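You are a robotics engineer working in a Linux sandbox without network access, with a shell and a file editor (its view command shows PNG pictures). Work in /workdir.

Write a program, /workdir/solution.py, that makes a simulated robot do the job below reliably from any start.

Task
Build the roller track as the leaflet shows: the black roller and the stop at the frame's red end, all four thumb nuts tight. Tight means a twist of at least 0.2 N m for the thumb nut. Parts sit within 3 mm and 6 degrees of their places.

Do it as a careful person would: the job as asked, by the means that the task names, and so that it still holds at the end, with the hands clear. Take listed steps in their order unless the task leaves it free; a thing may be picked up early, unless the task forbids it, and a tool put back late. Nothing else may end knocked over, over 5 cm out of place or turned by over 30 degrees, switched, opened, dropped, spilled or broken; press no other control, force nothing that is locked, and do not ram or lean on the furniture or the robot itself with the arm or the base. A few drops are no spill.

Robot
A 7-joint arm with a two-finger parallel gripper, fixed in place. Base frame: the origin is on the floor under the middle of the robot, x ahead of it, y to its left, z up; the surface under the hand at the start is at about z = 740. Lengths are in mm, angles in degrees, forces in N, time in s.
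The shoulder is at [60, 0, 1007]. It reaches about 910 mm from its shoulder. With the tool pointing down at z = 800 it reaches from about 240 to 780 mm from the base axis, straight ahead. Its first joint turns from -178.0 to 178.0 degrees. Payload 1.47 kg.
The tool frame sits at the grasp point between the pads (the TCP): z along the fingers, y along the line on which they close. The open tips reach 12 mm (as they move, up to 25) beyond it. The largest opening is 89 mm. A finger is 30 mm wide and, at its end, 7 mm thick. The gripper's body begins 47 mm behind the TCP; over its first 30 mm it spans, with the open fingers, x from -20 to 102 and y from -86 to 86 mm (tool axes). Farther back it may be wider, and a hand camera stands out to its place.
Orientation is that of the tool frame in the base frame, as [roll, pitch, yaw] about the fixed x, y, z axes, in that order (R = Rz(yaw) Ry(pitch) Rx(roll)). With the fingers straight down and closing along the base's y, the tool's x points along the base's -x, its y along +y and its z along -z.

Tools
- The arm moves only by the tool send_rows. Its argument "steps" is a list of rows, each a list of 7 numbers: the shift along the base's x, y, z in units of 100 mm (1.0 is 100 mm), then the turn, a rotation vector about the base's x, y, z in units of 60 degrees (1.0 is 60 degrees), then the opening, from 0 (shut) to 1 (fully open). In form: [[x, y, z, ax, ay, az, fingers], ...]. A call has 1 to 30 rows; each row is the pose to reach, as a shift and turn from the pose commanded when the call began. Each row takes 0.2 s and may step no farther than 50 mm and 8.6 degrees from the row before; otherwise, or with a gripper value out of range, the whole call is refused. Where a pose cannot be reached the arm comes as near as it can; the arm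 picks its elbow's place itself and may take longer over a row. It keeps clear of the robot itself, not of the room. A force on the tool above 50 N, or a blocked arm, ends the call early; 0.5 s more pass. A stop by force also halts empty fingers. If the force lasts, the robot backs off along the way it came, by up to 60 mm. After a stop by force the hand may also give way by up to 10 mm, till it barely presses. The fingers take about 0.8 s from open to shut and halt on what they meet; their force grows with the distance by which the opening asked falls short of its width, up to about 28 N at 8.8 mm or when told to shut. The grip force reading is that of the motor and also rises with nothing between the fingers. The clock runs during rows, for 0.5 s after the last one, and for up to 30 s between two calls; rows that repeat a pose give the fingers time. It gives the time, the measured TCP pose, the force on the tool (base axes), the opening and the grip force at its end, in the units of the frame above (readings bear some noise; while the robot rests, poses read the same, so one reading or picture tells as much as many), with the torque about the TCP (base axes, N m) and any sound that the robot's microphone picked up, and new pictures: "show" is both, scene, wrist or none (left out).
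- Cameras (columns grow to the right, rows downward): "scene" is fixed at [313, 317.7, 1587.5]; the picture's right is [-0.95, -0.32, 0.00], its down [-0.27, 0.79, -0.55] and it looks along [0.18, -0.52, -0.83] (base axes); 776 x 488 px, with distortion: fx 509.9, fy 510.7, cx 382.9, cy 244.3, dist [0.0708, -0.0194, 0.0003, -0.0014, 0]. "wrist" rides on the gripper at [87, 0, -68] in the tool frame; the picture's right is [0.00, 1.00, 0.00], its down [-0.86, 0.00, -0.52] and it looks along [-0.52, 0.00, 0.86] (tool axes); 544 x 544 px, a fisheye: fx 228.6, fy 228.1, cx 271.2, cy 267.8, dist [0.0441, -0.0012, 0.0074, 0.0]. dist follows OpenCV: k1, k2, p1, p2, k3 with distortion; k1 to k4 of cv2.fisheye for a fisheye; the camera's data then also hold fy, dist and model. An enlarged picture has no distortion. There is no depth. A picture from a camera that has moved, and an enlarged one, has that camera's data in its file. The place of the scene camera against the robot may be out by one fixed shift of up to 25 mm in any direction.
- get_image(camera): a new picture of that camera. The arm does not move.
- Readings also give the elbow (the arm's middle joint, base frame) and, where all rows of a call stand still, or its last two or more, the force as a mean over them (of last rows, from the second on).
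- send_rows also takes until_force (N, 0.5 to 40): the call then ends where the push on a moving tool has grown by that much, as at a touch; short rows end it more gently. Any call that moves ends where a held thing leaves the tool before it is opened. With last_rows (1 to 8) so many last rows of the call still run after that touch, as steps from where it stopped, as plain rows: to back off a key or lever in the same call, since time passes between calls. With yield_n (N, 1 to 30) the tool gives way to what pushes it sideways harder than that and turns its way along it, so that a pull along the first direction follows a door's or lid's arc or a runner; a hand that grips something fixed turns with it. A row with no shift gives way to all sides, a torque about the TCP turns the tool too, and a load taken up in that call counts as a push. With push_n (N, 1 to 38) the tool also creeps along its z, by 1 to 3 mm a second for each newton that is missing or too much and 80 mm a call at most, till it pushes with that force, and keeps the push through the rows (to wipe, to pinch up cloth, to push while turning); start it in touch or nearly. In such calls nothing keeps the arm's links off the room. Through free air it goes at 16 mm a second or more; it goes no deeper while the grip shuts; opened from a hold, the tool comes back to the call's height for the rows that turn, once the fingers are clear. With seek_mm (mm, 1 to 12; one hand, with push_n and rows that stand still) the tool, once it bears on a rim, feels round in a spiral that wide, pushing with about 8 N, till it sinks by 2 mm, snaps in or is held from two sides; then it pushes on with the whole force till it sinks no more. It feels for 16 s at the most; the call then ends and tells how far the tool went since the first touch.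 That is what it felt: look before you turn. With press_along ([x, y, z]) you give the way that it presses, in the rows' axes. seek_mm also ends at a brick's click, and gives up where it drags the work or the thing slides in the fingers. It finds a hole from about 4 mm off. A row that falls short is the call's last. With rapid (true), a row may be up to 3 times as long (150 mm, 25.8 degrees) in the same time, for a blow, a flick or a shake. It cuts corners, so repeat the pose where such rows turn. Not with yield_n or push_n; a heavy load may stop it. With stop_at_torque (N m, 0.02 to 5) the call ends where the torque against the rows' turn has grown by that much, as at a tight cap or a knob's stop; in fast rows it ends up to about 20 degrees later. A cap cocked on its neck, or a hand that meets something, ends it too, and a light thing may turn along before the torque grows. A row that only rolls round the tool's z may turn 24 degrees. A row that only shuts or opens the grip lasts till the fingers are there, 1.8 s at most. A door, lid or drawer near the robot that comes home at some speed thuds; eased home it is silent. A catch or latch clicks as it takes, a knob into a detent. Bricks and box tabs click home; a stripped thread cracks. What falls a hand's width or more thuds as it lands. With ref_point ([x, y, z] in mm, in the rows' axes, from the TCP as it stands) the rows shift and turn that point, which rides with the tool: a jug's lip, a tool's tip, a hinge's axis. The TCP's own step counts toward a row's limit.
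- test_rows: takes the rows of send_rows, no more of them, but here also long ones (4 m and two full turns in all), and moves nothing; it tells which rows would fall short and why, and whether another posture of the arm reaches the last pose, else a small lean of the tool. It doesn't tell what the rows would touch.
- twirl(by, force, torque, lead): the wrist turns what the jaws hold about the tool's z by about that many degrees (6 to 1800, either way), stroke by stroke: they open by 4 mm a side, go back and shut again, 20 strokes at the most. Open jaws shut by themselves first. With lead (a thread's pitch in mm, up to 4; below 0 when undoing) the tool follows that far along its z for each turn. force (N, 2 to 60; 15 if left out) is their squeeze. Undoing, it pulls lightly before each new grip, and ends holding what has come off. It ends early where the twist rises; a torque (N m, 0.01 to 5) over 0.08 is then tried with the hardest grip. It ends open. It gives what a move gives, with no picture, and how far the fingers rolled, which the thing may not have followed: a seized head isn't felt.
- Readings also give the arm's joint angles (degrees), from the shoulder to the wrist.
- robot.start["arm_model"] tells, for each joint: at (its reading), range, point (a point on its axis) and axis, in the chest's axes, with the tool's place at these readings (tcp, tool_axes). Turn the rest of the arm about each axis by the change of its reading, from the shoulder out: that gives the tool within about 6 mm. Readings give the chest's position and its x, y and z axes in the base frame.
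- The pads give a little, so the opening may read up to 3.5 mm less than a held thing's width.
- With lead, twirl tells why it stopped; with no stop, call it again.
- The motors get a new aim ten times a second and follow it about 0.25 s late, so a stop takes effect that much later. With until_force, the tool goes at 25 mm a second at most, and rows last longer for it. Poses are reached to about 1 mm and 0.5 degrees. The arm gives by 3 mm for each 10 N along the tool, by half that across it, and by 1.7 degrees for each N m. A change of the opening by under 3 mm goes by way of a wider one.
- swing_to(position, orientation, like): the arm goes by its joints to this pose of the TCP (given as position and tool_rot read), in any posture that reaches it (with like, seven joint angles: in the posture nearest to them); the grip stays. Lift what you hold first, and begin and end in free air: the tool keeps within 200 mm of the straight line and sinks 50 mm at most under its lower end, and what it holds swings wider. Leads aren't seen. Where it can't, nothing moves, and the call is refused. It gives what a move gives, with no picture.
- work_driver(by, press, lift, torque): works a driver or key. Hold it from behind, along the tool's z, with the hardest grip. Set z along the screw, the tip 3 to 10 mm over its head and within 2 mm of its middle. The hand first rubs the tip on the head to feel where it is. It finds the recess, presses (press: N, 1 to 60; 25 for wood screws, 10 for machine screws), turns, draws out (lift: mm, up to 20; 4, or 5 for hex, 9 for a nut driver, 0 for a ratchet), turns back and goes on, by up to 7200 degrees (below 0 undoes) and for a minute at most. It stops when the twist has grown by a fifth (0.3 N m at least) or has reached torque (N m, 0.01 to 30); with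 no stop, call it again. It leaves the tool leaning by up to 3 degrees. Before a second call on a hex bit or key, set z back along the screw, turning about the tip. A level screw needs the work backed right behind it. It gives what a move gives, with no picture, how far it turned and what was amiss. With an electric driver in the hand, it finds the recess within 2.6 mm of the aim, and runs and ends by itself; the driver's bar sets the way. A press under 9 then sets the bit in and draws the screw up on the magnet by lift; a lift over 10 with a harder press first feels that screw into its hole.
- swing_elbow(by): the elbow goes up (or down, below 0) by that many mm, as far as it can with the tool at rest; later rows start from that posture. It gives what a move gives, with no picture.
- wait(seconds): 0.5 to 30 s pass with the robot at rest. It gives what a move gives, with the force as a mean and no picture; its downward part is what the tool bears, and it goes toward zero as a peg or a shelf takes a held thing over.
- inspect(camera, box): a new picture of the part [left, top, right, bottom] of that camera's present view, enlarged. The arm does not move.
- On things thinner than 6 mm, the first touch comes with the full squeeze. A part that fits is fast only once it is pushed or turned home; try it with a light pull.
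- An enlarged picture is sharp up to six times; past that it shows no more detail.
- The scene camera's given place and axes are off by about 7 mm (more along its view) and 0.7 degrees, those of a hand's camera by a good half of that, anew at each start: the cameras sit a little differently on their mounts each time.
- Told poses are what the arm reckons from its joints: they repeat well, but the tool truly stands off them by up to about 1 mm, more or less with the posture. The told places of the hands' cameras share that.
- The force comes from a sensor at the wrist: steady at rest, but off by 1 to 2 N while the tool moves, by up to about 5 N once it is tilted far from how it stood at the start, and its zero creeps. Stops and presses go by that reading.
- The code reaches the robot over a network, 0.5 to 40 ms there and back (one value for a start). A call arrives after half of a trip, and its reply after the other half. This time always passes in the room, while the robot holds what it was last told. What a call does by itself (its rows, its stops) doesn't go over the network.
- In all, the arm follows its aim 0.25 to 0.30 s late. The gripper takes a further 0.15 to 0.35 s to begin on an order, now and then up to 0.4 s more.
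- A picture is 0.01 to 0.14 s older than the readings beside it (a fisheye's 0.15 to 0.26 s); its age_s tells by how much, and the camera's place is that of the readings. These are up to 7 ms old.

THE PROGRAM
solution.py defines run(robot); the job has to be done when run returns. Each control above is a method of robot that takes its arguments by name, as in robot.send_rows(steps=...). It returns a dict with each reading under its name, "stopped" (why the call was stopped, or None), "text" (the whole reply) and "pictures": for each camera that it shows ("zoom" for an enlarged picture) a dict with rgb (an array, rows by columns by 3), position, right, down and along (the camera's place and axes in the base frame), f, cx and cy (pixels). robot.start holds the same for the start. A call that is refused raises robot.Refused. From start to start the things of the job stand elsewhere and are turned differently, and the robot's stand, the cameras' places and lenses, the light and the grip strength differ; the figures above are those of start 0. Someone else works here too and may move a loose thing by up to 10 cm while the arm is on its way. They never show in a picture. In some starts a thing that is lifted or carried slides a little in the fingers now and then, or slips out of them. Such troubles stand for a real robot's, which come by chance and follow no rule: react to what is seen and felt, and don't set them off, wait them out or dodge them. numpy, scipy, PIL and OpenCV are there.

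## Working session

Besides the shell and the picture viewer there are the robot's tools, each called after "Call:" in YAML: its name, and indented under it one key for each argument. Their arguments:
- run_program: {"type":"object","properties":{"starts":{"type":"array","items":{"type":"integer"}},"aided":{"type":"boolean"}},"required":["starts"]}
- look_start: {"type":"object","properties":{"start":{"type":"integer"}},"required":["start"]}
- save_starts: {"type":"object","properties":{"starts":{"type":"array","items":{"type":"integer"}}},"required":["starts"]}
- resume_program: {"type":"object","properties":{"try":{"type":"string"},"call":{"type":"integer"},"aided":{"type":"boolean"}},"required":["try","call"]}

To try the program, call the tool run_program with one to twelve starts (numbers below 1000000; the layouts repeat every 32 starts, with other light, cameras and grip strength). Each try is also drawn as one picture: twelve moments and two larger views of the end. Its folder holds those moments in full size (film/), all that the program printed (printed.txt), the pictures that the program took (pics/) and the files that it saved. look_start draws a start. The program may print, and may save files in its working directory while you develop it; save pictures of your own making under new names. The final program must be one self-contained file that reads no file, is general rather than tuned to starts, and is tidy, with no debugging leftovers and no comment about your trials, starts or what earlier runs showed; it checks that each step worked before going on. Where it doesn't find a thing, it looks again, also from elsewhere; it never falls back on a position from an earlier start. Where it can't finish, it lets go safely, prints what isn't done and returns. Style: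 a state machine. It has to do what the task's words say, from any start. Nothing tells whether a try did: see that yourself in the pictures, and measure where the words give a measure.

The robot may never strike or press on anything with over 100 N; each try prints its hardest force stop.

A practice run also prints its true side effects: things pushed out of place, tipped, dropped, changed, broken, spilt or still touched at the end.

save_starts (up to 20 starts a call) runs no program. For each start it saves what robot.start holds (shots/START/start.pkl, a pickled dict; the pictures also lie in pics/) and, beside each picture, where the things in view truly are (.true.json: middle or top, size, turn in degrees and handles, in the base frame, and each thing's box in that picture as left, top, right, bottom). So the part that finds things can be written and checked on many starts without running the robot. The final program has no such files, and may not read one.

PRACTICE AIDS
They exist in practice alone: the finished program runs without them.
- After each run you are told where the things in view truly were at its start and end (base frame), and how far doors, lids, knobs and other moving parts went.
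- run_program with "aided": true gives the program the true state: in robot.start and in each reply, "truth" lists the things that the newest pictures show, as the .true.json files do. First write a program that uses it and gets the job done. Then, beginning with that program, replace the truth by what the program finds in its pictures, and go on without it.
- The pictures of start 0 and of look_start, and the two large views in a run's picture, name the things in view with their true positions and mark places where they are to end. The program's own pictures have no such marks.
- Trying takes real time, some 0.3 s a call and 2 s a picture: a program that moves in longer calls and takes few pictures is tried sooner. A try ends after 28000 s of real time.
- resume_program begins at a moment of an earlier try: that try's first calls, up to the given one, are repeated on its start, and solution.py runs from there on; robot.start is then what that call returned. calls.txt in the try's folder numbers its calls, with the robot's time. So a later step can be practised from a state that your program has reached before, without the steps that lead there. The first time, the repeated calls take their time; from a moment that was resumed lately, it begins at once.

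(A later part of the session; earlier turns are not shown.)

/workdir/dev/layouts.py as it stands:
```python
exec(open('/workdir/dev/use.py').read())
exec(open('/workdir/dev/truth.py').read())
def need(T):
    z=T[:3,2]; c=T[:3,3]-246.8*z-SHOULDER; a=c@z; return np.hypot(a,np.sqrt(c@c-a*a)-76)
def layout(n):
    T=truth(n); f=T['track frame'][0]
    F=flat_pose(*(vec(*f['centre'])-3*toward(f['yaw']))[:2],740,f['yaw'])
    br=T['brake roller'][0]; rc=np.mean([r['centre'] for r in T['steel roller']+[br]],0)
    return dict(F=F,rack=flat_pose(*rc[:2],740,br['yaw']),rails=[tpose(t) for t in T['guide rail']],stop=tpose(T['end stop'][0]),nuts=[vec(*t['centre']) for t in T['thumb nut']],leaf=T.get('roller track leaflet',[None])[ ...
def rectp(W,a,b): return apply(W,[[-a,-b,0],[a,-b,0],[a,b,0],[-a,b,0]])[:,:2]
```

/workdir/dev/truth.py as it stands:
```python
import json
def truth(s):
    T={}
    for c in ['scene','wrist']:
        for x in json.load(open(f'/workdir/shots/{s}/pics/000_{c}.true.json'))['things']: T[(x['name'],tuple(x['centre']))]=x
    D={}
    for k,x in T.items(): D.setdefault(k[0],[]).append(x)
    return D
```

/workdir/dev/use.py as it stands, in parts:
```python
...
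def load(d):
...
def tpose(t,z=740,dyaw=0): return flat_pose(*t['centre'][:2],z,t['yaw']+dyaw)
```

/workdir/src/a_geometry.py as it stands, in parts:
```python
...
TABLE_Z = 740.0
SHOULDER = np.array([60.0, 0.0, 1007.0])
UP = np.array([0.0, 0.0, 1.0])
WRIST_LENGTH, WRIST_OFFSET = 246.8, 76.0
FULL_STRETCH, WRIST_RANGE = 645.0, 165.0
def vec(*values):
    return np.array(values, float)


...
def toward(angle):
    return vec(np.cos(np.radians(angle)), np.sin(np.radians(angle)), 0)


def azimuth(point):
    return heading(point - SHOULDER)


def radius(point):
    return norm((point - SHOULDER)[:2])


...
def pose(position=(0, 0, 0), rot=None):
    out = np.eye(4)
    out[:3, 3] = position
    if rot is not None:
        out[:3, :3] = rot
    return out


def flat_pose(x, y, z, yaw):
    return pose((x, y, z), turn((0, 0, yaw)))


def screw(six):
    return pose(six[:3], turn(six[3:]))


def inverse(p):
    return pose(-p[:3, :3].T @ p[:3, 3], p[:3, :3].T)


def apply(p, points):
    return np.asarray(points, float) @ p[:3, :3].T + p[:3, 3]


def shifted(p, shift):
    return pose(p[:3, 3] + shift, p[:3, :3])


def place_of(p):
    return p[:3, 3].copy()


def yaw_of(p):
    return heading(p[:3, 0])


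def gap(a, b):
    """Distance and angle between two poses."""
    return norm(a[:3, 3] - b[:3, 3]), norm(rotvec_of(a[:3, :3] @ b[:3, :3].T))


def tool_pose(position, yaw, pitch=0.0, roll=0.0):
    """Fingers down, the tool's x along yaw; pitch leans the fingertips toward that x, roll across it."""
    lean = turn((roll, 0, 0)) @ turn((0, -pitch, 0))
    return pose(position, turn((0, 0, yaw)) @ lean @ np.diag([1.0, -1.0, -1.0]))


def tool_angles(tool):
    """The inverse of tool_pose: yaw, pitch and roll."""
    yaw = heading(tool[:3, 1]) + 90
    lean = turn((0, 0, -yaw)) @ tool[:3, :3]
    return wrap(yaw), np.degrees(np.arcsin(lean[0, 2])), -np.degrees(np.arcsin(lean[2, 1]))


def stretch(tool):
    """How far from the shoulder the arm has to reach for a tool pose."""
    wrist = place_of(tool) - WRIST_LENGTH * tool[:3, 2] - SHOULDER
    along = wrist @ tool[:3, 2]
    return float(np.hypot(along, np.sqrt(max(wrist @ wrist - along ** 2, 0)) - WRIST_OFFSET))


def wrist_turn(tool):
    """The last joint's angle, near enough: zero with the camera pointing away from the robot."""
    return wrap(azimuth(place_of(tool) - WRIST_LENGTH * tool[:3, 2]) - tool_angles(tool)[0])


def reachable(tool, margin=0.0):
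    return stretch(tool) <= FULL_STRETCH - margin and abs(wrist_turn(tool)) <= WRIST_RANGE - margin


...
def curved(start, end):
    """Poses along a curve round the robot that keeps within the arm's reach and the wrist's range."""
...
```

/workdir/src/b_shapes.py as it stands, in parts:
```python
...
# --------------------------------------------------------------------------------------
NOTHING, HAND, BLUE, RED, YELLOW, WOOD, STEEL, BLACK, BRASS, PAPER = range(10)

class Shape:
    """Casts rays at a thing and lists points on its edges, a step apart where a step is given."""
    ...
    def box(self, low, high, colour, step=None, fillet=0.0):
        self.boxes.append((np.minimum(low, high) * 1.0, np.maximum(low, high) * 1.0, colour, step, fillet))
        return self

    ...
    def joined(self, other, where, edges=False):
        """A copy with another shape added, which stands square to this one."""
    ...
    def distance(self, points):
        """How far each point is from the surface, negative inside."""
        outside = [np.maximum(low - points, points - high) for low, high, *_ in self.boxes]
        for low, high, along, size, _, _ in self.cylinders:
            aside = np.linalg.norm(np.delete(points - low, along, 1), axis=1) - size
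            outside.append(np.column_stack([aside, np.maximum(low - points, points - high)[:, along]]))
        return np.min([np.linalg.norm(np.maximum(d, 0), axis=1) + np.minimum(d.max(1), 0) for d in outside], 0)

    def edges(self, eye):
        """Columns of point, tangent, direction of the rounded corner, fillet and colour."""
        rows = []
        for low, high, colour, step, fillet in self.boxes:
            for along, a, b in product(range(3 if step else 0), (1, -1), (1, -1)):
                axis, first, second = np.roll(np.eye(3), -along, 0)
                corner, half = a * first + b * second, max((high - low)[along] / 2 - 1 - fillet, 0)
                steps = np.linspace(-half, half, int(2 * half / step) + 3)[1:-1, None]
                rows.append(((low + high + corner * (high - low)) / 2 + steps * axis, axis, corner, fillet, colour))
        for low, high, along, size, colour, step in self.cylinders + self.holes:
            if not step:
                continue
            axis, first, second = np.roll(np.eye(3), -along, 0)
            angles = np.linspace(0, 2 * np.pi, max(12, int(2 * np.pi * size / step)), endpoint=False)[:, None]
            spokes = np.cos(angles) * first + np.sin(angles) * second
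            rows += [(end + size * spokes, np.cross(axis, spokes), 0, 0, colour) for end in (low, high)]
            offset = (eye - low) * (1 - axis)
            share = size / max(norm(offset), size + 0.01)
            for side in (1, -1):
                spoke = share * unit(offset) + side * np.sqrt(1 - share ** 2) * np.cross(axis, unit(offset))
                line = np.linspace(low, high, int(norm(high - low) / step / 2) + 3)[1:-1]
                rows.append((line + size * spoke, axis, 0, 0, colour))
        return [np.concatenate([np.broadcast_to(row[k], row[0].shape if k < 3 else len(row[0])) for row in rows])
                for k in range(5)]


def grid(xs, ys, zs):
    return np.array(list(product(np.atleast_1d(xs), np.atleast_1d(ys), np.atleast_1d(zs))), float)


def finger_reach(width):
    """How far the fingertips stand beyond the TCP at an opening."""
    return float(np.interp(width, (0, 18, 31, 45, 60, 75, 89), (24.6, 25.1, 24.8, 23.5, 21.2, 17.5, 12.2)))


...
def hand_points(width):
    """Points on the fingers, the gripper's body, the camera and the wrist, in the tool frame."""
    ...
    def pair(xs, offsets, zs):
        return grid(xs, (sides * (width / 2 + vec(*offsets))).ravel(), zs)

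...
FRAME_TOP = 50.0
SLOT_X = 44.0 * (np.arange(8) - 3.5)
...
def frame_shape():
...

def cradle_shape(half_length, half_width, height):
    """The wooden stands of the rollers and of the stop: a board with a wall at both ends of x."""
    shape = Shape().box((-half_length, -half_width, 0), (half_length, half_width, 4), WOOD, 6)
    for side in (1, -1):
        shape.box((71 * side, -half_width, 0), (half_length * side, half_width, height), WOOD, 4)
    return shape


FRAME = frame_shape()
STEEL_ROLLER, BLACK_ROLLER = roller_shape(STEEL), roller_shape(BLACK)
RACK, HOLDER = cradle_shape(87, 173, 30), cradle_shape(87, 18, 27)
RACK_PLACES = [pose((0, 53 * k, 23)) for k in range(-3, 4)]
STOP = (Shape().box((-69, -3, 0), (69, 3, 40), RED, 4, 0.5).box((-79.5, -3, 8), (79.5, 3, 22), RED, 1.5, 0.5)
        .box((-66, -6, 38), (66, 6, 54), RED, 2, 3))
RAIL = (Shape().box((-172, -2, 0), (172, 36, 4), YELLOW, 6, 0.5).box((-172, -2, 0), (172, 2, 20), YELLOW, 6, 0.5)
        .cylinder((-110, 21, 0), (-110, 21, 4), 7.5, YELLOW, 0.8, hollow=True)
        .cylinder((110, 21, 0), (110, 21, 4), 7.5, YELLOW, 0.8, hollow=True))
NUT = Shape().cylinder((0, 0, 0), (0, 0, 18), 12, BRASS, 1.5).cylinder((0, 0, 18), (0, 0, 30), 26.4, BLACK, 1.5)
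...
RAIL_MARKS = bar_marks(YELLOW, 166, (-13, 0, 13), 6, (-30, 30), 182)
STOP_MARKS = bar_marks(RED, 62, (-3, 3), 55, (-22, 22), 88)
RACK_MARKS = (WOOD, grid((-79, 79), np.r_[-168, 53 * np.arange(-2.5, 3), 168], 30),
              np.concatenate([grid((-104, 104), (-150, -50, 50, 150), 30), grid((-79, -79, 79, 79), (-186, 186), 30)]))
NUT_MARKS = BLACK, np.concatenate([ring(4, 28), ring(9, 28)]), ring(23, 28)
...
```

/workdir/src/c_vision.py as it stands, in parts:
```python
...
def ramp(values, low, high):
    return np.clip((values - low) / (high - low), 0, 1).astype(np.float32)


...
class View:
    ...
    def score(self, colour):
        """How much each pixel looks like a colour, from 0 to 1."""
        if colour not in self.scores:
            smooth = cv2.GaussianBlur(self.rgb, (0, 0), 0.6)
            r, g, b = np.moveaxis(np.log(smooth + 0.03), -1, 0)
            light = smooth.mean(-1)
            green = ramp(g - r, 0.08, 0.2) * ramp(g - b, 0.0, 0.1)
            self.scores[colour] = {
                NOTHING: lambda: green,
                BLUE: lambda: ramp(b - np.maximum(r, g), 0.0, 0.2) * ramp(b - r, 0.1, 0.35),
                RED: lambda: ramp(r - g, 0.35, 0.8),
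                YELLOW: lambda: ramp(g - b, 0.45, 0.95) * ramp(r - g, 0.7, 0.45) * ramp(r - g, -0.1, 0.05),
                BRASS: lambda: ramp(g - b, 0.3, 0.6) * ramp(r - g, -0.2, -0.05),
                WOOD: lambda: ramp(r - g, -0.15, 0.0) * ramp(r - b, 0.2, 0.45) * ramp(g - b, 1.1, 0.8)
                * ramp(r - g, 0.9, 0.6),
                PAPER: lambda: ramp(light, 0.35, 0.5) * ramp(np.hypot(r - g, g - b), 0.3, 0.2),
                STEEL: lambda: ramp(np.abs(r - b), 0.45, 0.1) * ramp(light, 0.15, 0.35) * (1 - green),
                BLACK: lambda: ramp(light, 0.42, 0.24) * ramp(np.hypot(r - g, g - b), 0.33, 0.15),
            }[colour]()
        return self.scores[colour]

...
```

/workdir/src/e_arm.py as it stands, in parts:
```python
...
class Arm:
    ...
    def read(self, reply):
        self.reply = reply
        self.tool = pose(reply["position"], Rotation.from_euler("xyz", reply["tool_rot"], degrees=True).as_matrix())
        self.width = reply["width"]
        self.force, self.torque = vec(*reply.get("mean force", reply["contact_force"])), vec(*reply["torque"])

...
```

View /workdir/v/a.png

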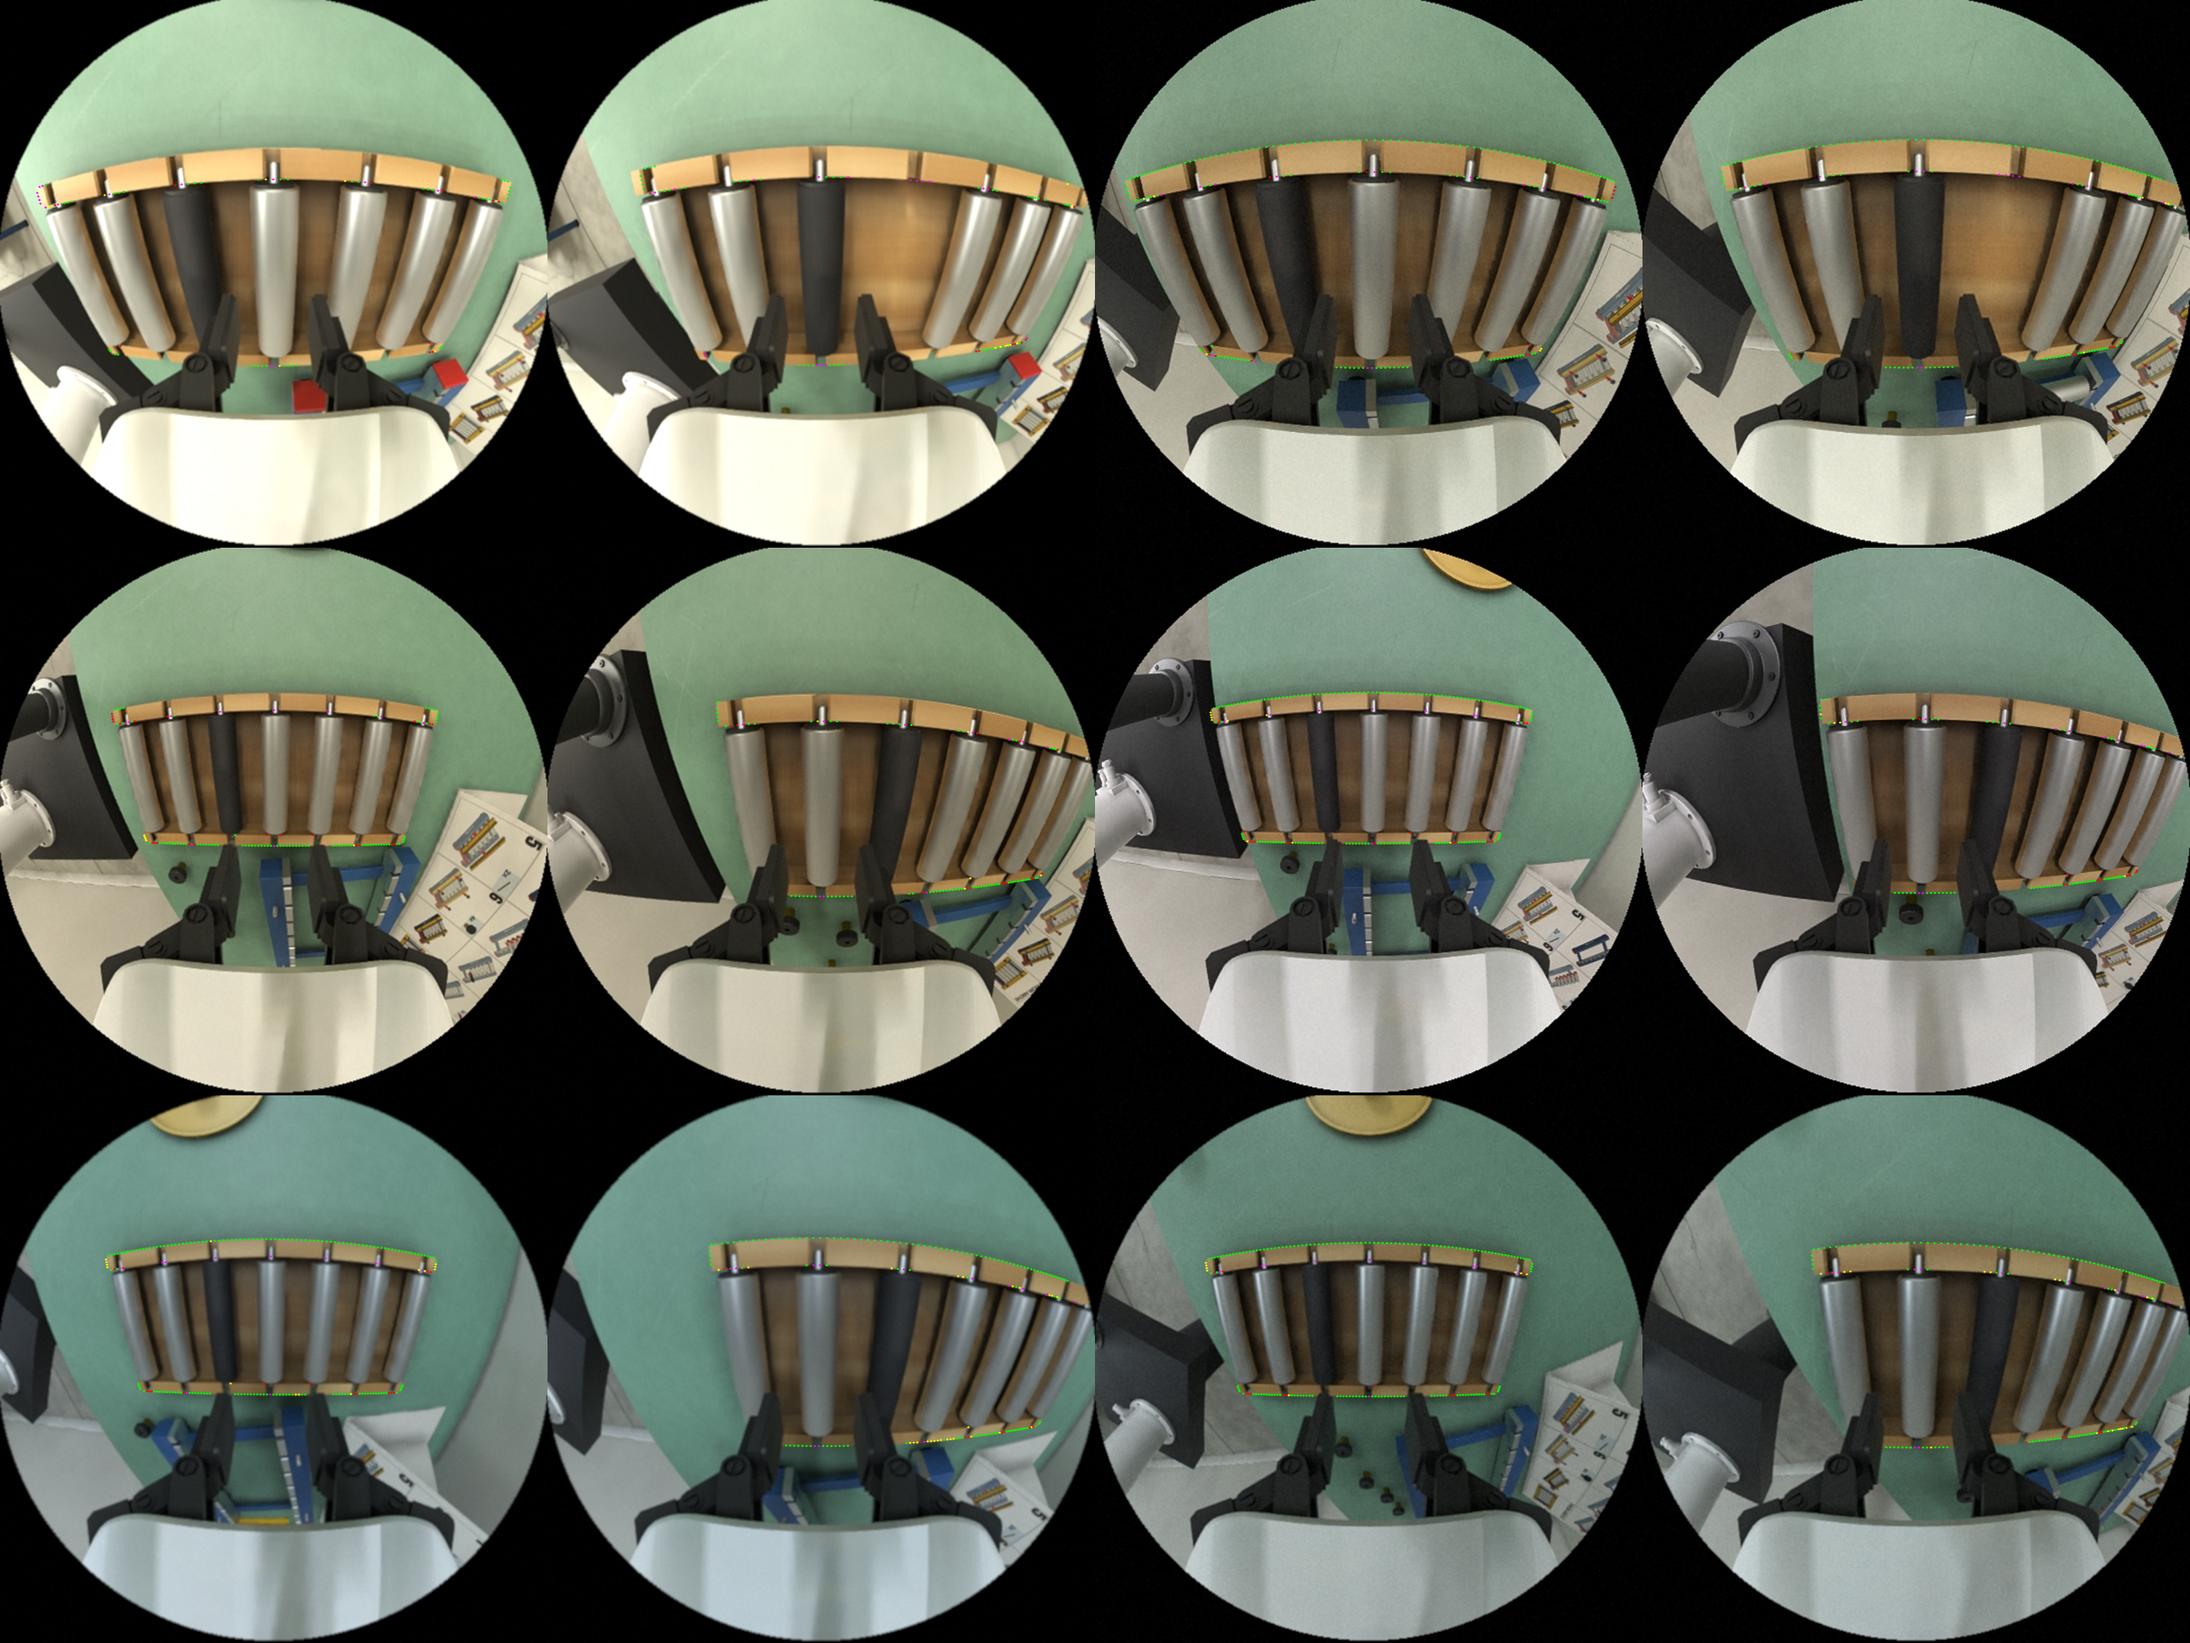

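```bash
cd /workdir; df -h /workdir | tail -1; python3 - <<'E'
s=open('src/b_shapes.py').read()
s=s.replace("NOTHING, HAND, BLUE, RED, YELLOW, WOOD, STEEL, BLACK, BRASS, PAPER = range(10)","NOTHING, HAND, BLUE, RED, YELLOW, WOOD, PALE, STEEL, BLACK, BRASS, PAPER = range(11)")
a=s.index('def cradle_shape'); b=s.index('FRAME = frame_shape()')
s=s[:a]+'''def stand_shape(slots, half_width, height):
    """A wooden stand: a board with a slotted wall at both ends of x, whose top looks paler than the rest."""
    shape = Shape().box((-87, -half_width, 0), (87, half_width, 4), WOOD)
    ends = np.r_[-half_width, np.add.outer(slots, (-4.4, 4.4)).ravel(), half_width].reshape(-1, 2)
    for side in (1, -1):
        shape.box((71 * side, -half_width, 0), (87 * side, half_width, height - 10), WOOD)
        for first, last in ends:
            shape.box((71 * side, first, height - 10), (87 * side, last, height - 0.1), WOOD)
            shape.box((71 * side, first, height - 0.1), (87 * side, last, height), PALE, 5)
    return shape


'''+s[b:]
s=s.replace('''RACK, HOLDER = cradle_shape(87, 173, 30), cradle_shape(87, 18, 27)
RACK_PLACES = [pose((0, 53 * k, 23)) for k in range(-3, 4)]
''','''RACK_Y = 53.0 * np.arange(-3, 4)
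RACK, HOLDER = stand_shape(RACK_Y, 172, 30), stand_shape([0], 18, 27)
RACK_PLACES = [pose((0, y, 23)) for y in RACK_Y]
''')
s=s.replace("RACK_MARKS = (WOOD,","RACK_MARKS = (PALE,")
s=s.replace('''            for along, a, b in product(range(3 if step else 0), (1, -1), (1, -1)):
                axis, first, second = np.roll(np.eye(3), -along, 0)
                corner, half = a * first + b * second, max((high - low)[along] / 2 - 1 - fillet, 0)
                steps = np.linspace(-half, half, int(2 * half / step) + 3)[1:-1, None]
                rows.append(((low + high + corner * (high - low)) / 2 + steps * axis, axis, corner, fillet, colour))
''','''            for along, a, b in product(range(3 if step else 0), (1, -1), (1, -1)):
                axis, first, second = AXES[along]
                corner, half = a * first + b * second, (high - low)[along] / 2 - 1 - fillet
                if half > 0 and (corner[2] >= 0 or high[2] - low[2] > 1):
                    steps = np.linspace(-half, half, int(2 * half / step) + 3)[1:-1, None]
                    rows.append(((low + high + corner * (high - low)) / 2 + steps * axis, axis, corner, fillet, colour))
''')
s=s.replace("            axis, first, second = np.roll(np.eye(3), -along, 0)\n            angles","            axis, first, second = AXES[along]\n            angles")
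s=s.replace("range(11)\n","range(11)\nAXES = [np.roll(np.eye(3), -along, 0) for along in range(3)]\n")
open('src/b_shapes.py','w').write(s)
s=open('src/c_vision.py').read()
s=s.replace("""                WOOD: lambda: ramp(r - g, -0.15, 0.0) * ramp(r - b, 0.2, 0.45) * ramp(g - b, 1.1, 0.8)
                * ramp(r - g, 0.9, 0.6),
""","""                WOOD: lambda: warm,
                PALE: lambda: warm * ramp(light, 0.25, 0.62),
""")
s=s.replace("""            self.scores[colour] = {""","""            warm = ramp(r - g, -0.15, 0.0) * ramp(r - g, 0.9, 0.6) * ramp(r - b, 0.2, 0.45) * ramp(g - b, 1.1, 0.8)
            self.scores[colour] = {""")
open('src/c_vision.py','w').write(s)
E
python3 /tmp/a.py; python3 - <<'E'
exec(open('/workdir/dev/layouts.py').read())
for n in range(32):
    s=pickle.load(open(f'shots/{n}/start.pkl','rb')); L=layout(n); c=place_of(L['F']); p=vec(*s['position'])
    lf=L['leaf']; o=''
    if lf:
        F=L['F']; F=F if F[:3,1]@(c-SHOULDER)>0 else F@flat_pose(0,0,0,180)
        LF=inverse(F)@tpose(lf); LF=LF if LF[1,1]>0 else LF@flat_pose(0,0,0,180); LF=LF@pose((0,-96.5,0)); o=(place_of(LF).round(),round(yaw_of(LF)))
    print(n,(p-c).round(),round(radius(c)),round(azimuth(c)),np.round(s['joint angles']),o)
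E
```

```text
/dev/vda        252G  2.0G   80G   3% /
008_start7 [ 0.75  1.51 -7.11 -0.   -0.11  0.55] [-0.73 -0.88  0.  ] -0.14587035501176615 0.7623066104078763
   0 survey rack 
   0 survey stop   0.66 q0.87 (-3.5 -0.7 -0.1)  0.62 q0.87 (-3.5 -0.7 -0.1)  0.48 q0.87 (-3.5 -0.7 -0.1)
   15 rack rack   0.46 q0.96 (-0.3 0.4 0.0)  0.34 q0.76 (-0.3 -52.5 0.0)  0.32 q0.75 (-0.3 53.4 0.0)
   17 rack rack   0.30 q0.75 (-0.8 1.2 0.1)
   24 rack rack   0.48 q0.92 (-1.3 0.9 0.0)  0.32 q0.73 (-1.3 54.0 -0.0)
   26 rack rack   0.32 q0.81 (-1.1 1.4 -0.0)
   33 stop stop   0.98 q0.98 (-0.7 -0.2 -0.0)  0.71 q0.98 (-0.7 -0.2 -0.0)  0.58 q0.59 (31.7 -0.2 -0.0)
   35 stop stop   0.86 q0.97 (-1.1 -1.0 -0.2)  0.68 q0.97 (-1.1 -1.0 -0.2)  0.55 q0.48 (39.7 -1.1 -0.2)
008_start15 [-3.19  1.95  0.46 -0.16  0.2  -0.26] [-0.4   0.94  0.  ] 0.10298208081985649 0.8228492136910268
   0 survey rack   0.48 q0.97 (-0.6 3.5 0.4)  0.32 q0.75 (-0.4 -49.4 0.5)
   0 survey stop   0.65 q0.90 (4.3 -0.3 0.9)  0.53 q0.90 (4.3 -0.3 0.9)  0.51 q0.90 (4.3 -0.3 0.9)
   15 rack rack   0.45 q0.92 (-0.6 1.0 0.3)  0.33 q0.70 (-0.3 -51.7 0.4)  0.31 q0.72 (-0.9 54.1 0.3)
   17 rack rack   0.38 q0.82 (-0.4 1.5 0.4)
   24 rack rack   0.47 q0.82 (0.3 2.0 0.4)  0.31 q0.61 (-0.1 55.2 0.4)  0.30 q0.62 (0.6 -50.6 0.4)
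   26 rack rack   0.32 q0.79 (0.3 1.9 0.4)
   33 stop stop   0.99 q0.96 (1.5 2.2 0.6)  0.64 q0.41 (42.3 2.5 0.3)  0.58 q0.46 (-34.4 1.8 0.8)
   35 stop stop   0.93 q0.89 (0.5 0.3 0.6)  0.62 q0.42 (33.9 1.0 1.0)  0.54 q0.59 (-48.2 -0.3 0.7)
007_start11 [-0.9  -1.17 -6.52 -0.49 -0.16 -0.68] [-1.3   0.08  0.  ] 0.5348049542394633 0.803680981595092
   0 survey rack   0.47 q0.96 (-1.3 3.9 0.3)
   0 survey stop   0.65 q0.87 (3.3 -0.9 0.5)  0.63 q0.87 (3.3 -0.9 0.5)  0.50 q0.88 (3.3 -0.9 0.5)
   4 rack rack   0.40 q0.88 (-0.6 2.0 0.6)  0.32 q0.69 (-0.1 -50.4 0.6)
   5 rack near rack   0.31 q0.75 (1.4 2.6 0.6)
   8 stop stop   1.00 q0.95 (0.9 1.2 0.5)  0.79 q0.61 (-10.8 1.1 0.5)  0.75 q0.95 (0.9 1.2 0.5)
007_start13 [-5.8   2.14 -9.29 -0.32 -0.02 -0.76] [-1.19 -0.09  0.  ] 0.843052706645314 0.8087056128293242
   0 survey rack   0.36 q0.98 (-0.3 4.1 0.6)
   0 survey stop   0.65 q0.92 (4.6 -0.8 1.2)  0.64 q0.92 (4.6 -0.8 1.2)  0.45 q0.92 (4.6 -0.8 1.2)
   4 rack rack   0.42 q0.90 (0.3 2.1 0.8)  0.31 q0.70 (-0.4 55.0 0.8)
   5 rack near rack 
0 [ -4.   4. 313.] 479 -33 [-31.  -1.  -1. 104.   0.  77. 148.] (array([ 59., 231.,   0.]), -5)
1 [-94.  17. 361.] 500 -30 [-42. -13.   6. 108.   1.  84. 144.] (array([ 21., 155.,   0.]), -3)
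2 [-102.  195.  315.] 493 -27 [  71.  -54.  -48.  126.  -37.   95. -147.] 
3 [-367.  -27.  268.] 603 57 [ 94.   1.   0. 109.  -0.  70. -85.] 
4 [-365.  -75.  361.] 567 -32 [-73. -16.   0. 112.   0.  85. 107.] 
5 [-305. -119.  295.] 496 -27 [-69. -21.   1. 127.   0.  74. 111.] 
6 [-195. -260.  323.] 601 28 [  78.  -52.  -47.  124.  -35.   95. -140.] 
7 [-244. -218.  332.] 485 -21 [-62.  -7.  -0. 107.  -0.  80. 118.] 
8 [-63. -40. 302.] 514 -33 [-38.   2.  -3. 103.   0.  76. 139.] (array([ 85., 181.,   0.]), 6)
9 [-301.   66.  339.] 576 27 [  57.  -17.    0.  116.    0.   81. -122.] 
10 [ -4.  43. 320.] 520 -45 [-42.   2.   0. 100.   0.  79. 138.] 
11 [-180. -216.  278.] 613 63 [  74.  -26.   -1.  134.   -0.   73. -106.] 
12 [-233. -143.  288.] 475 -23 [-58. -18.   0. 125.   0.  73. 122.] 
13 [  84. -300.  332.] 575 62 [  60.  -15.  -26.  114.   -7.   80. -144.] 
14 [-42.  96. 302.] 490 -33 [-43. -15.  16. 119.   4.  75. 152.] 
15 [-167.  -89.  301.] 571 27 [  72.  -25.  -38.  123.  -16.   77. -140.] 
16 [-166.  251.  369.] 512 -24 [  75.  -50.  -38.  121.  -29.  100. -138.] 
17 [-209. -188.  339.] 600 28 [  68.  -38.  -36.  124.  -21.   88. -142.] 
18 [-177.   95.  338.] 519 3 [  70.  -30.  -38.  120.  -18.   85. -142.] 
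19 [-222. -193.  322.] 606 15 [  73.  -49.  -52.  120.  -37.   94. -150.] 
20 [-207. -384.  290.] 599 19 [-44. -14.  14. 121.   4.  73. 149.] 
21 [-167. -244.  273.] 609 22 [  80.  -46.  -61.  123.  -39.   85. -148.] 
22 [-286.   99.  358.] 565 25 [  56.  -13.    1.  109.    0.   84. -124.] 
23 [-406.  145.  262.] 673 18 [  56.  -10.    0.  122.    0.   68. -124.] 
24 [-132.  -60.  323.] 560 -30 [-70.   2.  27.  99.  -1.  79. 137.] (array([103., 152.,   0.]), 6)
25 [-142. -323.  269.] 575 26 [  71.  -51.  -59.  126.  -42.   88. -153.] 
26 [-59. 428. 294.] 531 -34 [  90.  -31.  -57.  119.  -26.   80. -138.] 
27 [-225. -219.  327.] 622 28 [  78.  -46.  -44.  125.  -30.   92. -136.] 
28 [-204. -168.  370.] 585 26 [  69.  -37.  -36.  118.  -21.   93. -142.] 
29 [-192. -153.  281.] 621 25 [  90.  -40.  -57.  124.  -32.   82. -135.] 
30 [-47. -54. 282.] 471 -29 [-38.  -3.   0. 111.   0.  72. 142.] (array([ 85., 174.,   0.]), -3)
31 [-133.   71.  328.] 559 27 [  39.    2.    2.   98.   -0.   80. -138.] Traceback (most recent call last):
  File "/tmp/a.py", line 22, in <module>
    if name=='rack' and v.tag!='survey' and len(ims)<12 and i in (4,5,17,26): ims.append(draw(v,[(shape,best[1])],scale=1.5))
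                                                                                                        ~~~~^^^
TypeError: 'NoneType' object is not subscriptable
```

```bash
cd /workdir; sed -i 's/RACK_MARKS = (PALE,/RACK_MARKS = (WOOD,/' src/b_shapes.py
cat > src/d_parts.py <<'E'


# --------------------------------------------------------------------------------------
# The parts: how each is found and held, and where it belongs.
# --------------------------------------------------------------------------------------
@dataclass(eq=False)
class Kind:
    name: str
    shape: Shape
    width: float        # what the fingers close on
    opening: float      # the fingers' gap on the way to the part
    loosened: float     # their gap when they let go of it
    grip_z: float       # height on the part at which the pads bear
    tip_z: float        # height on the part down to which the fingertips go
    offset: float       # how far from its middle it may be held
    entry: float        # how far over its seat it may first touch the frame
    carry_z: float      # height of its origin over the table on the way
    marks: tuple = None


STEEL_KIND = Kind("steel roller", STEEL_ROLLER, 27.5, 40, 34, 0, -10, 30, 12, 100)
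BLACK_KIND = replace(STEEL_KIND, name="black roller", shape=BLACK_ROLLER)
STOP_KIND = Kind("stop", STOP, 12, 30, 22, 46, 31, 45, 12, 85, STOP_MARKS)
RAIL_KIND = Kind("rail", RAIL, 4, 16, 14, 14, 7.5, 45, 16, 105, RAIL_MARKS)
NUT_KIND = Kind("thumb nut", NUT, 26.5, 42, 36, 24, 14, 0, 6, 105, NUT_MARKS)


@dataclass(eq=False)
class Part:
    kind: Kind
    where: np.ndarray


@dataclass(eq=False)
class Step:
    name: str
    kind: Kind
    seat: np.ndarray    # the part's pose on the frame
    done: bool = False


def leaflet_steps(far):
    """The leaflet's steps in their order; far is the sign of the frame's y on the side away from the robot."""
    steps = [Step(f"{kind.name} in slot {k + 1}", kind, flat_pose(SLOT_X[k], 0, 30 if k == 7 else 41, 90))
             for k, kind in enumerate([STEEL_KIND] * 6 + [BLACK_KIND, STOP_KIND])]
    sides = ("far", far), ("near", -far)
    steps += [Step(f"{name} rail", RAIL_KIND, flat_pose(0, 75 * side, FRAME_TOP, 90 - 90 * side)) for name, side in sides]
    return steps + [Step(f"thumb nut on the {name} rail at the {end} end", NUT_KIND, pose((x, 96 * side, 60)))
                    for name, side in sides for end, x in (("red", 110), ("plain", -110))]


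# --------------------------------------------------------------------------------------
# Planning: grips that the arm reaches, ways that keep clear of things.
# --------------------------------------------------------------------------------------
def clearance(points, things):
    """The least distance of points from the table and from things, given as pairs of shape and pose."""
    points = points.reshape(-1, 3)
    return min([points[:, 2].min() - TABLE_Z] + [shape.distance(apply(inverse(where), points)).min() for shape, where in things])


def swept(poses, points):
    return np.array([apply(p, points) for p in poses])


def outline(shape):
    """Points spread over a shape, for keeping it clear of others."""
    spans = [(low, high) for low, high, *_ in shape.boxes]
    spans += [(low - size * (1 - AXES[along][0]), high + size * (1 - AXES[along][0])) for low, high, along, size, *_ in shape.cylinders]
    return np.concatenate([grid(*(np.linspace(a, b, int((b - a) / 30) + 2) for a, b in zip(*span))) for span in spans])


def hold_pose(kind, yaw, pitch, offset=0.0, grip_z=None, tip_z=None):
    """The tool in a part's frame: the pads' lowest corner at tip_z, their middle at the offset at height grip_z."""
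    grip_z, tip_z = kind.grip_z if grip_z is None else grip_z, kind.tip_z if tip_z is None else tip_z
    lean, height = np.radians(max(abs(pitch), 0.01)), grip_z - tip_z
    middle = min(height / np.sin(lean), 30) / np.cos(lean) / 2 - height * np.tan(lean)
    side = 1 if pitch >= 0 else -1
    corner = vec(offset, 0, tip_z) - side * middle * toward(yaw)
    return tool_pose(corner, yaw, pitch) @ pose((15 * side, 0, -finger_reach(kind.width)))


@dataclass
class Grip:
    cost: float
    part: Part
    pick: np.ndarray    # the tool's pose at which the fingers close
    up: np.ndarray      # the way along which it comes and goes
    held: np.ndarray    # the part in the tool frame
    turn: float         # the part's turn about the vertical against its seat


def reach_cost(tool, up):
    """What speaks against a pose and the way to it, or infinity where the arm can't get there."""
    poses = tool, shifted(tool, 30 * up)
    spare = FULL_STRETCH - max(stretch(p) for p in poses)
    wrist = WRIST_RANGE - abs(wrist_turn(tool))
    cramped = 250 - radius(place_of(tool) - WRIST_LENGTH * tool[:3, 2])
    if spare < 3 or wrist < 3 or cramped > 70:
        return np.inf
    return max(18 - spare, 0) + 0.2 * max(40 - wrist, 0) + 0.2 * max(cramped, 0)


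def grips(part, seat, things, seat_things):
    """The best grip with which a part can be taken from where it lies and set on its seat, or None."""
    kind = part.kind
    offsets = sorted({0.0, *(kind.offset * np.linspace(-1, 1, 7))}, key=abs)
    round_part = kind is NUT_KIND
    seat_turns = np.arange(0, 360, 15) if round_part else (0,) if kind is RAIL_KIND else (0, 180)
    settings = []
    for yaw, pitch, offset in product((0, 180), range(-40, 41, 5), offsets):
        if round_part and (yaw or pitch < 0):
            continue
        hold = hold_pose(kind, yaw, pitch, offset)
        for angle in seat_turns:
            tool = seat @ flat_pose(0, 0, 0, angle) @ hold
            cost = abs(pitch) + 0.4 * abs(offset) + 0.02 * abs(wrist_turn(tool)) + reach_cost(tool, UP)
            settings.append((cost, hold, angle, tool))
    best = None
    for cost, hold, angle, tool in sorted(settings, key=lambda setting: setting[0]):
        if cost >= (best.cost if best else np.inf):
            break
        for extra, pick, up in takings(part, hold, (best.cost if best else np.inf) - cost, wrist_turn(tool)):
            way = [shifted(pick, k * up) for k in (0, 6, 12, 24, 48)]
            if clearance(swept(way, hand_points(kind.opening)), things) < 1:
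                continue
            if clearance(apply(tool, hand_points(kind.loosened)), seat_things) > 0.5:
                best = Grip(cost + extra, part, pick, up, inverse(hold), angle)
            break
    return best


def takings(part, hold, budget, wrist):
    """Tool poses that take a part with a hold, rolled about its length where need be; the cheapest first."""
    kind, options = part.kind, []
    pivot = pose((0, 0, kind.grip_z))
    if kind is NUT_KIND:
        turns = [(0, azimuth(place_of(part.where)) - yaw_of(part.where) + yaw) for yaw in range(-150, 151, 15)]
    else:
        turns = [(roll, 0) for roll in range(-40, 41, 4) if 2 * abs(roll) < budget and (kind is not RAIL_KIND or abs(roll) < 30)]
    for roll, yaw in turns:
        leaning = part.where @ pivot @ screw((0, 0, 0, roll, 0, yaw)) @ inverse(pivot)
        pick = leaning @ hold
        if kind is RAIL_KIND:
            pick = shifted(pick, max(0, TABLE_Z + 6 - apply(pick, hand_points(kind.opening))[:, 2].min()) * UP)
        cost = 2 * abs(roll) + 0.01 * abs(wrist_turn(pick) - wrist) + reach_cost(pick, leaning[:3, 2])
        if cost < budget:
            options.append((cost, pick, leaning[:3, 2]))
    return sorted(options, key=lambda option: option[0])


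def route(start, end, points, things):
    """A way between two poses in free air, drawn toward the robot as far as things in between call for."""
    def pulled(tool, out):
        return shifted(tool, min(0, out - radius(place_of(tool))) * toward(azimuth(place_of(tool))))

    ways, widest = [], max(radius(place_of(start)), radius(place_of(end)))
    for out in [widest, *np.arange(widest - 40, 290, -40)]:
        stops = [start, pulled(start, out), pulled(end, out), end]
        way = [p for a, b in zip(stops, stops[1:]) if max(gap(a, b)) > 0.01 for p in curved(a, b)] or [end]
        ways.append((clearance(swept(way, points), things), way))
        if ways[-1][0] > 12:
            break
    return max(ways, key=lambda pair: pair[0])[1]


def stroke_range(stud, things):
    """The tool's pitch and its first and last yaw for strokes that turn the nut on a stud clockwise."""
    options, outward = [], azimuth(place_of(stud))
    for pitch in (0, 10, 15, 20, 25, 30, 35, 40):
        run = []
        for yaw in outward + np.arange(160, -161, -5):
            tool = stroke_pose(place_of(stud), yaw, pitch)
            fine = reachable(shifted(tool, 5 * UP), 3) and clearance(apply(tool, hand_points(36)), things) > 8
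            run = run[-48:] + [yaw] if fine else []
            if len(run) > 8:
                options.append((1500 / len(run) + 1.5 * pitch + 0.02 * abs(run[0] + run[-1] - 2 * outward), pitch, run[0], run[-1]))
    return min(options)[1:] if options else None


def stroke_pose(stud, yaw, pitch):
    """The fingertips stay just over the rail's lip, the pads on the nut's head."""
    return pose((*stud[:2], TABLE_Z)) @ hold_pose(NUT_KIND, yaw, pitch, 0, 81, 73.5)
E
sed -i '1i from dataclasses import dataclass, replace' src/a_geometry.py
cat >> src/b_shapes.py <<'E'
LEAFLET = Shape().box((-213, 0, 0), (213, 40, 300), PAPER)
LEAFLET_LEAN = screw((0, 0, 0, -26.6, 0, 0))
E
cat > /tmp/a.py <<'E'
exec(open('/workdir/dev/layouts.py').read())
for n in (map(int,sys.argv[1:]) if sys.argv[1:] else range(32)):
    L=layout(n); F=L['F']; far=1 if F[:3,1]@(place_of(F)-SHOULDER)>0 else -1
    leaf=(LEAFLET,F@flat_pose(0,0,0,90-90*far)@pose((70,150,0))@LEAFLET_LEAN)
    R=L['rack']@flat_pose(0,0,0,90); S=L['stop']@flat_pose(0,0,0,90)
    pl=sorted([R@p for p in RACK_PLACES],key=lambda w:radius(place_of(w)))
    loose=[Part(BLACK_KIND if k==2 else STEEL_KIND,w) for k,w in enumerate(pl)]+[Part(STOP_KIND,S@pose((0,0,7)))]+[Part(RAIL_KIND,g@pose((0,-17,0))) for g in L['rails']]+[Part(NUT_KIND,pose((*p[:2],740))) for p in L['nuts']]
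    track=FRAME; o=''; t=time.time()
    for st in leaflet_steps(far):
        G=[]
        for p in sorted([p for p in loose if p.kind is st.kind],key=lambda p:radius(place_of(p.where)))[:2 if st.kind is RAIL_KIND else 1]:
            things=[(track,F),leaf,(RACK,R),(HOLDER,S)]+[(q.kind.shape,q.where) for q in loose if q is not p]
            g=grips(p,F@st.seat,things,[(track,F),leaf])
            if g: G.append(g)
        if not G: o+=' NONE'; loose.remove(p); continue
        g=min(G,key=lambda g:g.cost); loose.remove(g.part); track=track.joined(st.kind.shape,st.seat)
        a=tool_angles(g.pick); off=inverse(g.held)[0,3]
        o+=' .' if abs(a[1])+abs(a[2])<1 and abs(off)<1 else ' %s(p%.0f r%.0f o%.0f)'%(st.kind.name[:3],a[1],a[2],off)
        if st.kind is NUT_KIND:
            s=stroke_range(F@st.seat,[leaf]); o+='[%d:%d]'%(s[0],s[1]-s[2]) if s else '[NONE]'
    print(n,'%.1fs'%(time.time()-t),o)
E
python3 /tmp/a.py
```

```text
0 1.5s  . . . . . . . sto(p40 r-0 o-22) . rai(p-10 r-0 o-4) .[0:240] .[0:240] .[0:240] .[0:240]
1 1.5s  . . . . . . . sto(p40 r-0 o-22) . . .[0:240] .[0:240] .[0:240] .[0:240]
2 1.2s  . . . . . . . sto(p15 r-20 o-3) . . .[0:240] .[0:240] .[0:240] .[0:240]
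3 2.2s  . . . . . . . sto(p15 r-36 o-48) . rai(p-30 r12 o-3) .[0:240] thu(p10 r-0 o-3)[15:120] .[0:240] .[0:240]
4 1.4s  . . . . . . . sto(p0 r-36 o0) . rai(p-15 r8 o-3) thu(p5 r-0 o-1)[0:240] .[0:240] .[0:240] .[0:240]
5 1.1s  . . . . . . . sto(p10 r-0 o-2) . . .[0:240] .[0:240] .[0:240] .[0:240]
6 1.6s  . . . . . ste(p-0 r-8 o0) . sto(p35 r-0 o-52) . rai(p10 r-0 o-4) thu(p10 r-0 o-3)[15:140] .[0:240] .[0:240] .[0:240]
7 1.1s  . . . . . . . sto(p15 r-0 o-3) . . .[0:240] .[0:240] .[0:240] .[0:240]
8 1.4s  . . . . . . . sto(p40 r-4 o-22) . . .[0:240] .[0:240] .[0:240] .[0:240]
9 1.6s  . . . . . ste(p0 r-8 o0) . sto(p35 r-0 o-37) . rai(p10 r-0 o-4) thu(p5 r-0 o-1)[0:240] .[0:240] .[0:240] .[0:240]
10 1.8s  . . . . . . . sto(p0 r-40 o0) rai(p15 r-0 o-3) rai(p-10 r16 o-4) .[0:240] .[0:240] .[0:240] .[0:240]
11 2.3s  . . . . . . . sto(p30 r-8 o-23) rai(p10 r-0 o-4) rai(p-20 r28 o-17) thu(p15 r-0 o-5)[15:110] .[0:240] .[0:240] .[0:240]
12 1.4s  . . . . . . . sto(p40 r-4 o-7) . . .[0:240] .[0:240] .[0:240] .[0:240]
13 1.4s  . . . . . . . sto(p10 r-32 o-2) rai(p5 r-0 o-2) rai(p-20 r-0 o-2) thu(p5 r-0 o-1)[10:170] .[0:240] .[0:240] .[0:240]
14 1.4s  . . . . . . . sto(p40 r-0 o-52) . rai(p-5 r-0 o-2) .[0:240] .[0:240] .[0:240] .[0:240]
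15 1.0s  . . . . . . . sto(p5 r-0 o-1) . . thu(p5 r-0 o-1)[0:240] .[0:240] .[0:240] .[0:240]
16 1.0s  . . . . . . . sto(p5 r-8 o-1) . . .[0:240] .[0:240] .[0:240] .[0:240]
17 1.3s  . . . . . . . sto(p30 r-0 o-8) . rai(p10 r-0 o-4) thu(p10 r-0 o-3)[10:130] .[0:240] .[0:240] .[0:240]
18 1.1s  . . . . . . . . . rai(p15 r-0 o-3) .[0:240] .[0:240] .[0:240] .[0:240]
19 1.5s  . . . . . . . sto(p15 r-36 o-3) rai(p5 r-0 o-2) rai(p-20 r4 o-2) thu(p10 r-0 o-3)[15:120] .[0:240] .[0:240] .[0:240]
20 1.4s  . . . . . ste(p-0 r-12 o0) . sto(p20 r-32 o-5) . rai(p-25 r-0 o-2) thu(p10 r-0 o-3)[15:130] .[0:240] .[0:240] .[0:240]
21 1.2s  . . . . ste(p0 r-4 o0) ste(p0 r-16 o0) . sto(p0 r-28 o0) rai(p5 r-0 o-2) rai(p-15 r-0 o-3) thu(p10 r-0 o-3)[15:120] .[0:240] .[0:240] .[0:240]
22 1.1s  . . . . . . . sto(p10 r-12 o-2) . . .[0:240] .[0:240] .[0:240] .[0:240]
23 1.4s  . . . . . . bla(p5 r-0 o-11) sto(p15 r-28 o-3) rai(p30 r-0 o-3) rai(p-35 r4 o-4) thu(p30 r-0 o-5)[35:90] thu(p10 r-0 o-3)[10:140] .[0:240] .[0:240]
24 1.5s  . . . . . . . sto(p40 r-4 o-52) . rai(p-10 r-0 o-4) .[0:240] .[0:240] .[0:240] .[0:240]
25 1.1s  . . . . . . . sto(p5 r-4 o-1) . . thu(p5 r-0 o-1)[0:240] .[0:240] .[0:240] .[0:240]
26 1.2s  . . . . . . . sto(p5 r-16 o-1) . rai(p-10 r-0 o-4) .[0:240] .[0:240] .[0:240] .[0:240]
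27 1.3s  . . . . . ste(p5 r-8 o-1) . sto(p30 r-0 o-8) . rai(p10 r-0 o-4) thu(p15 r-0 o-5)[15:110] thu(p5 r-0 o-1)[0:240] .[0:240] .[0:240]
28 1.3s  . . . . . ste(p0 r-8 o0) . sto(p25 r-0 o-6) . rai(p10 r-0 o-4) thu(p5 r-0 o-1)[10:170] .[0:240] .[0:240] .[0:240]
29 1.6s  . . . . . ste(p0 r-12 o0) . sto(p10 r-40 o-2) . rai(p-25 r-0 o-2) thu(p15 r-0 o-5)[20:130] thu(p5 r-0 o-1)[0:240] .[0:240] .[0:240]
30 1.3s  . . . . . . . sto(p20 r-12 o-5) . . .[0:240] .[0:240] .[0:240] .[0:240]
31 1.3s  . . . . . ste(p-0 r-12 o0) . sto(p-0 r-28 o0) . rai(p10 r-0 o-4) .[0:240] .[0:240] .[0:240] .[0:240]
```

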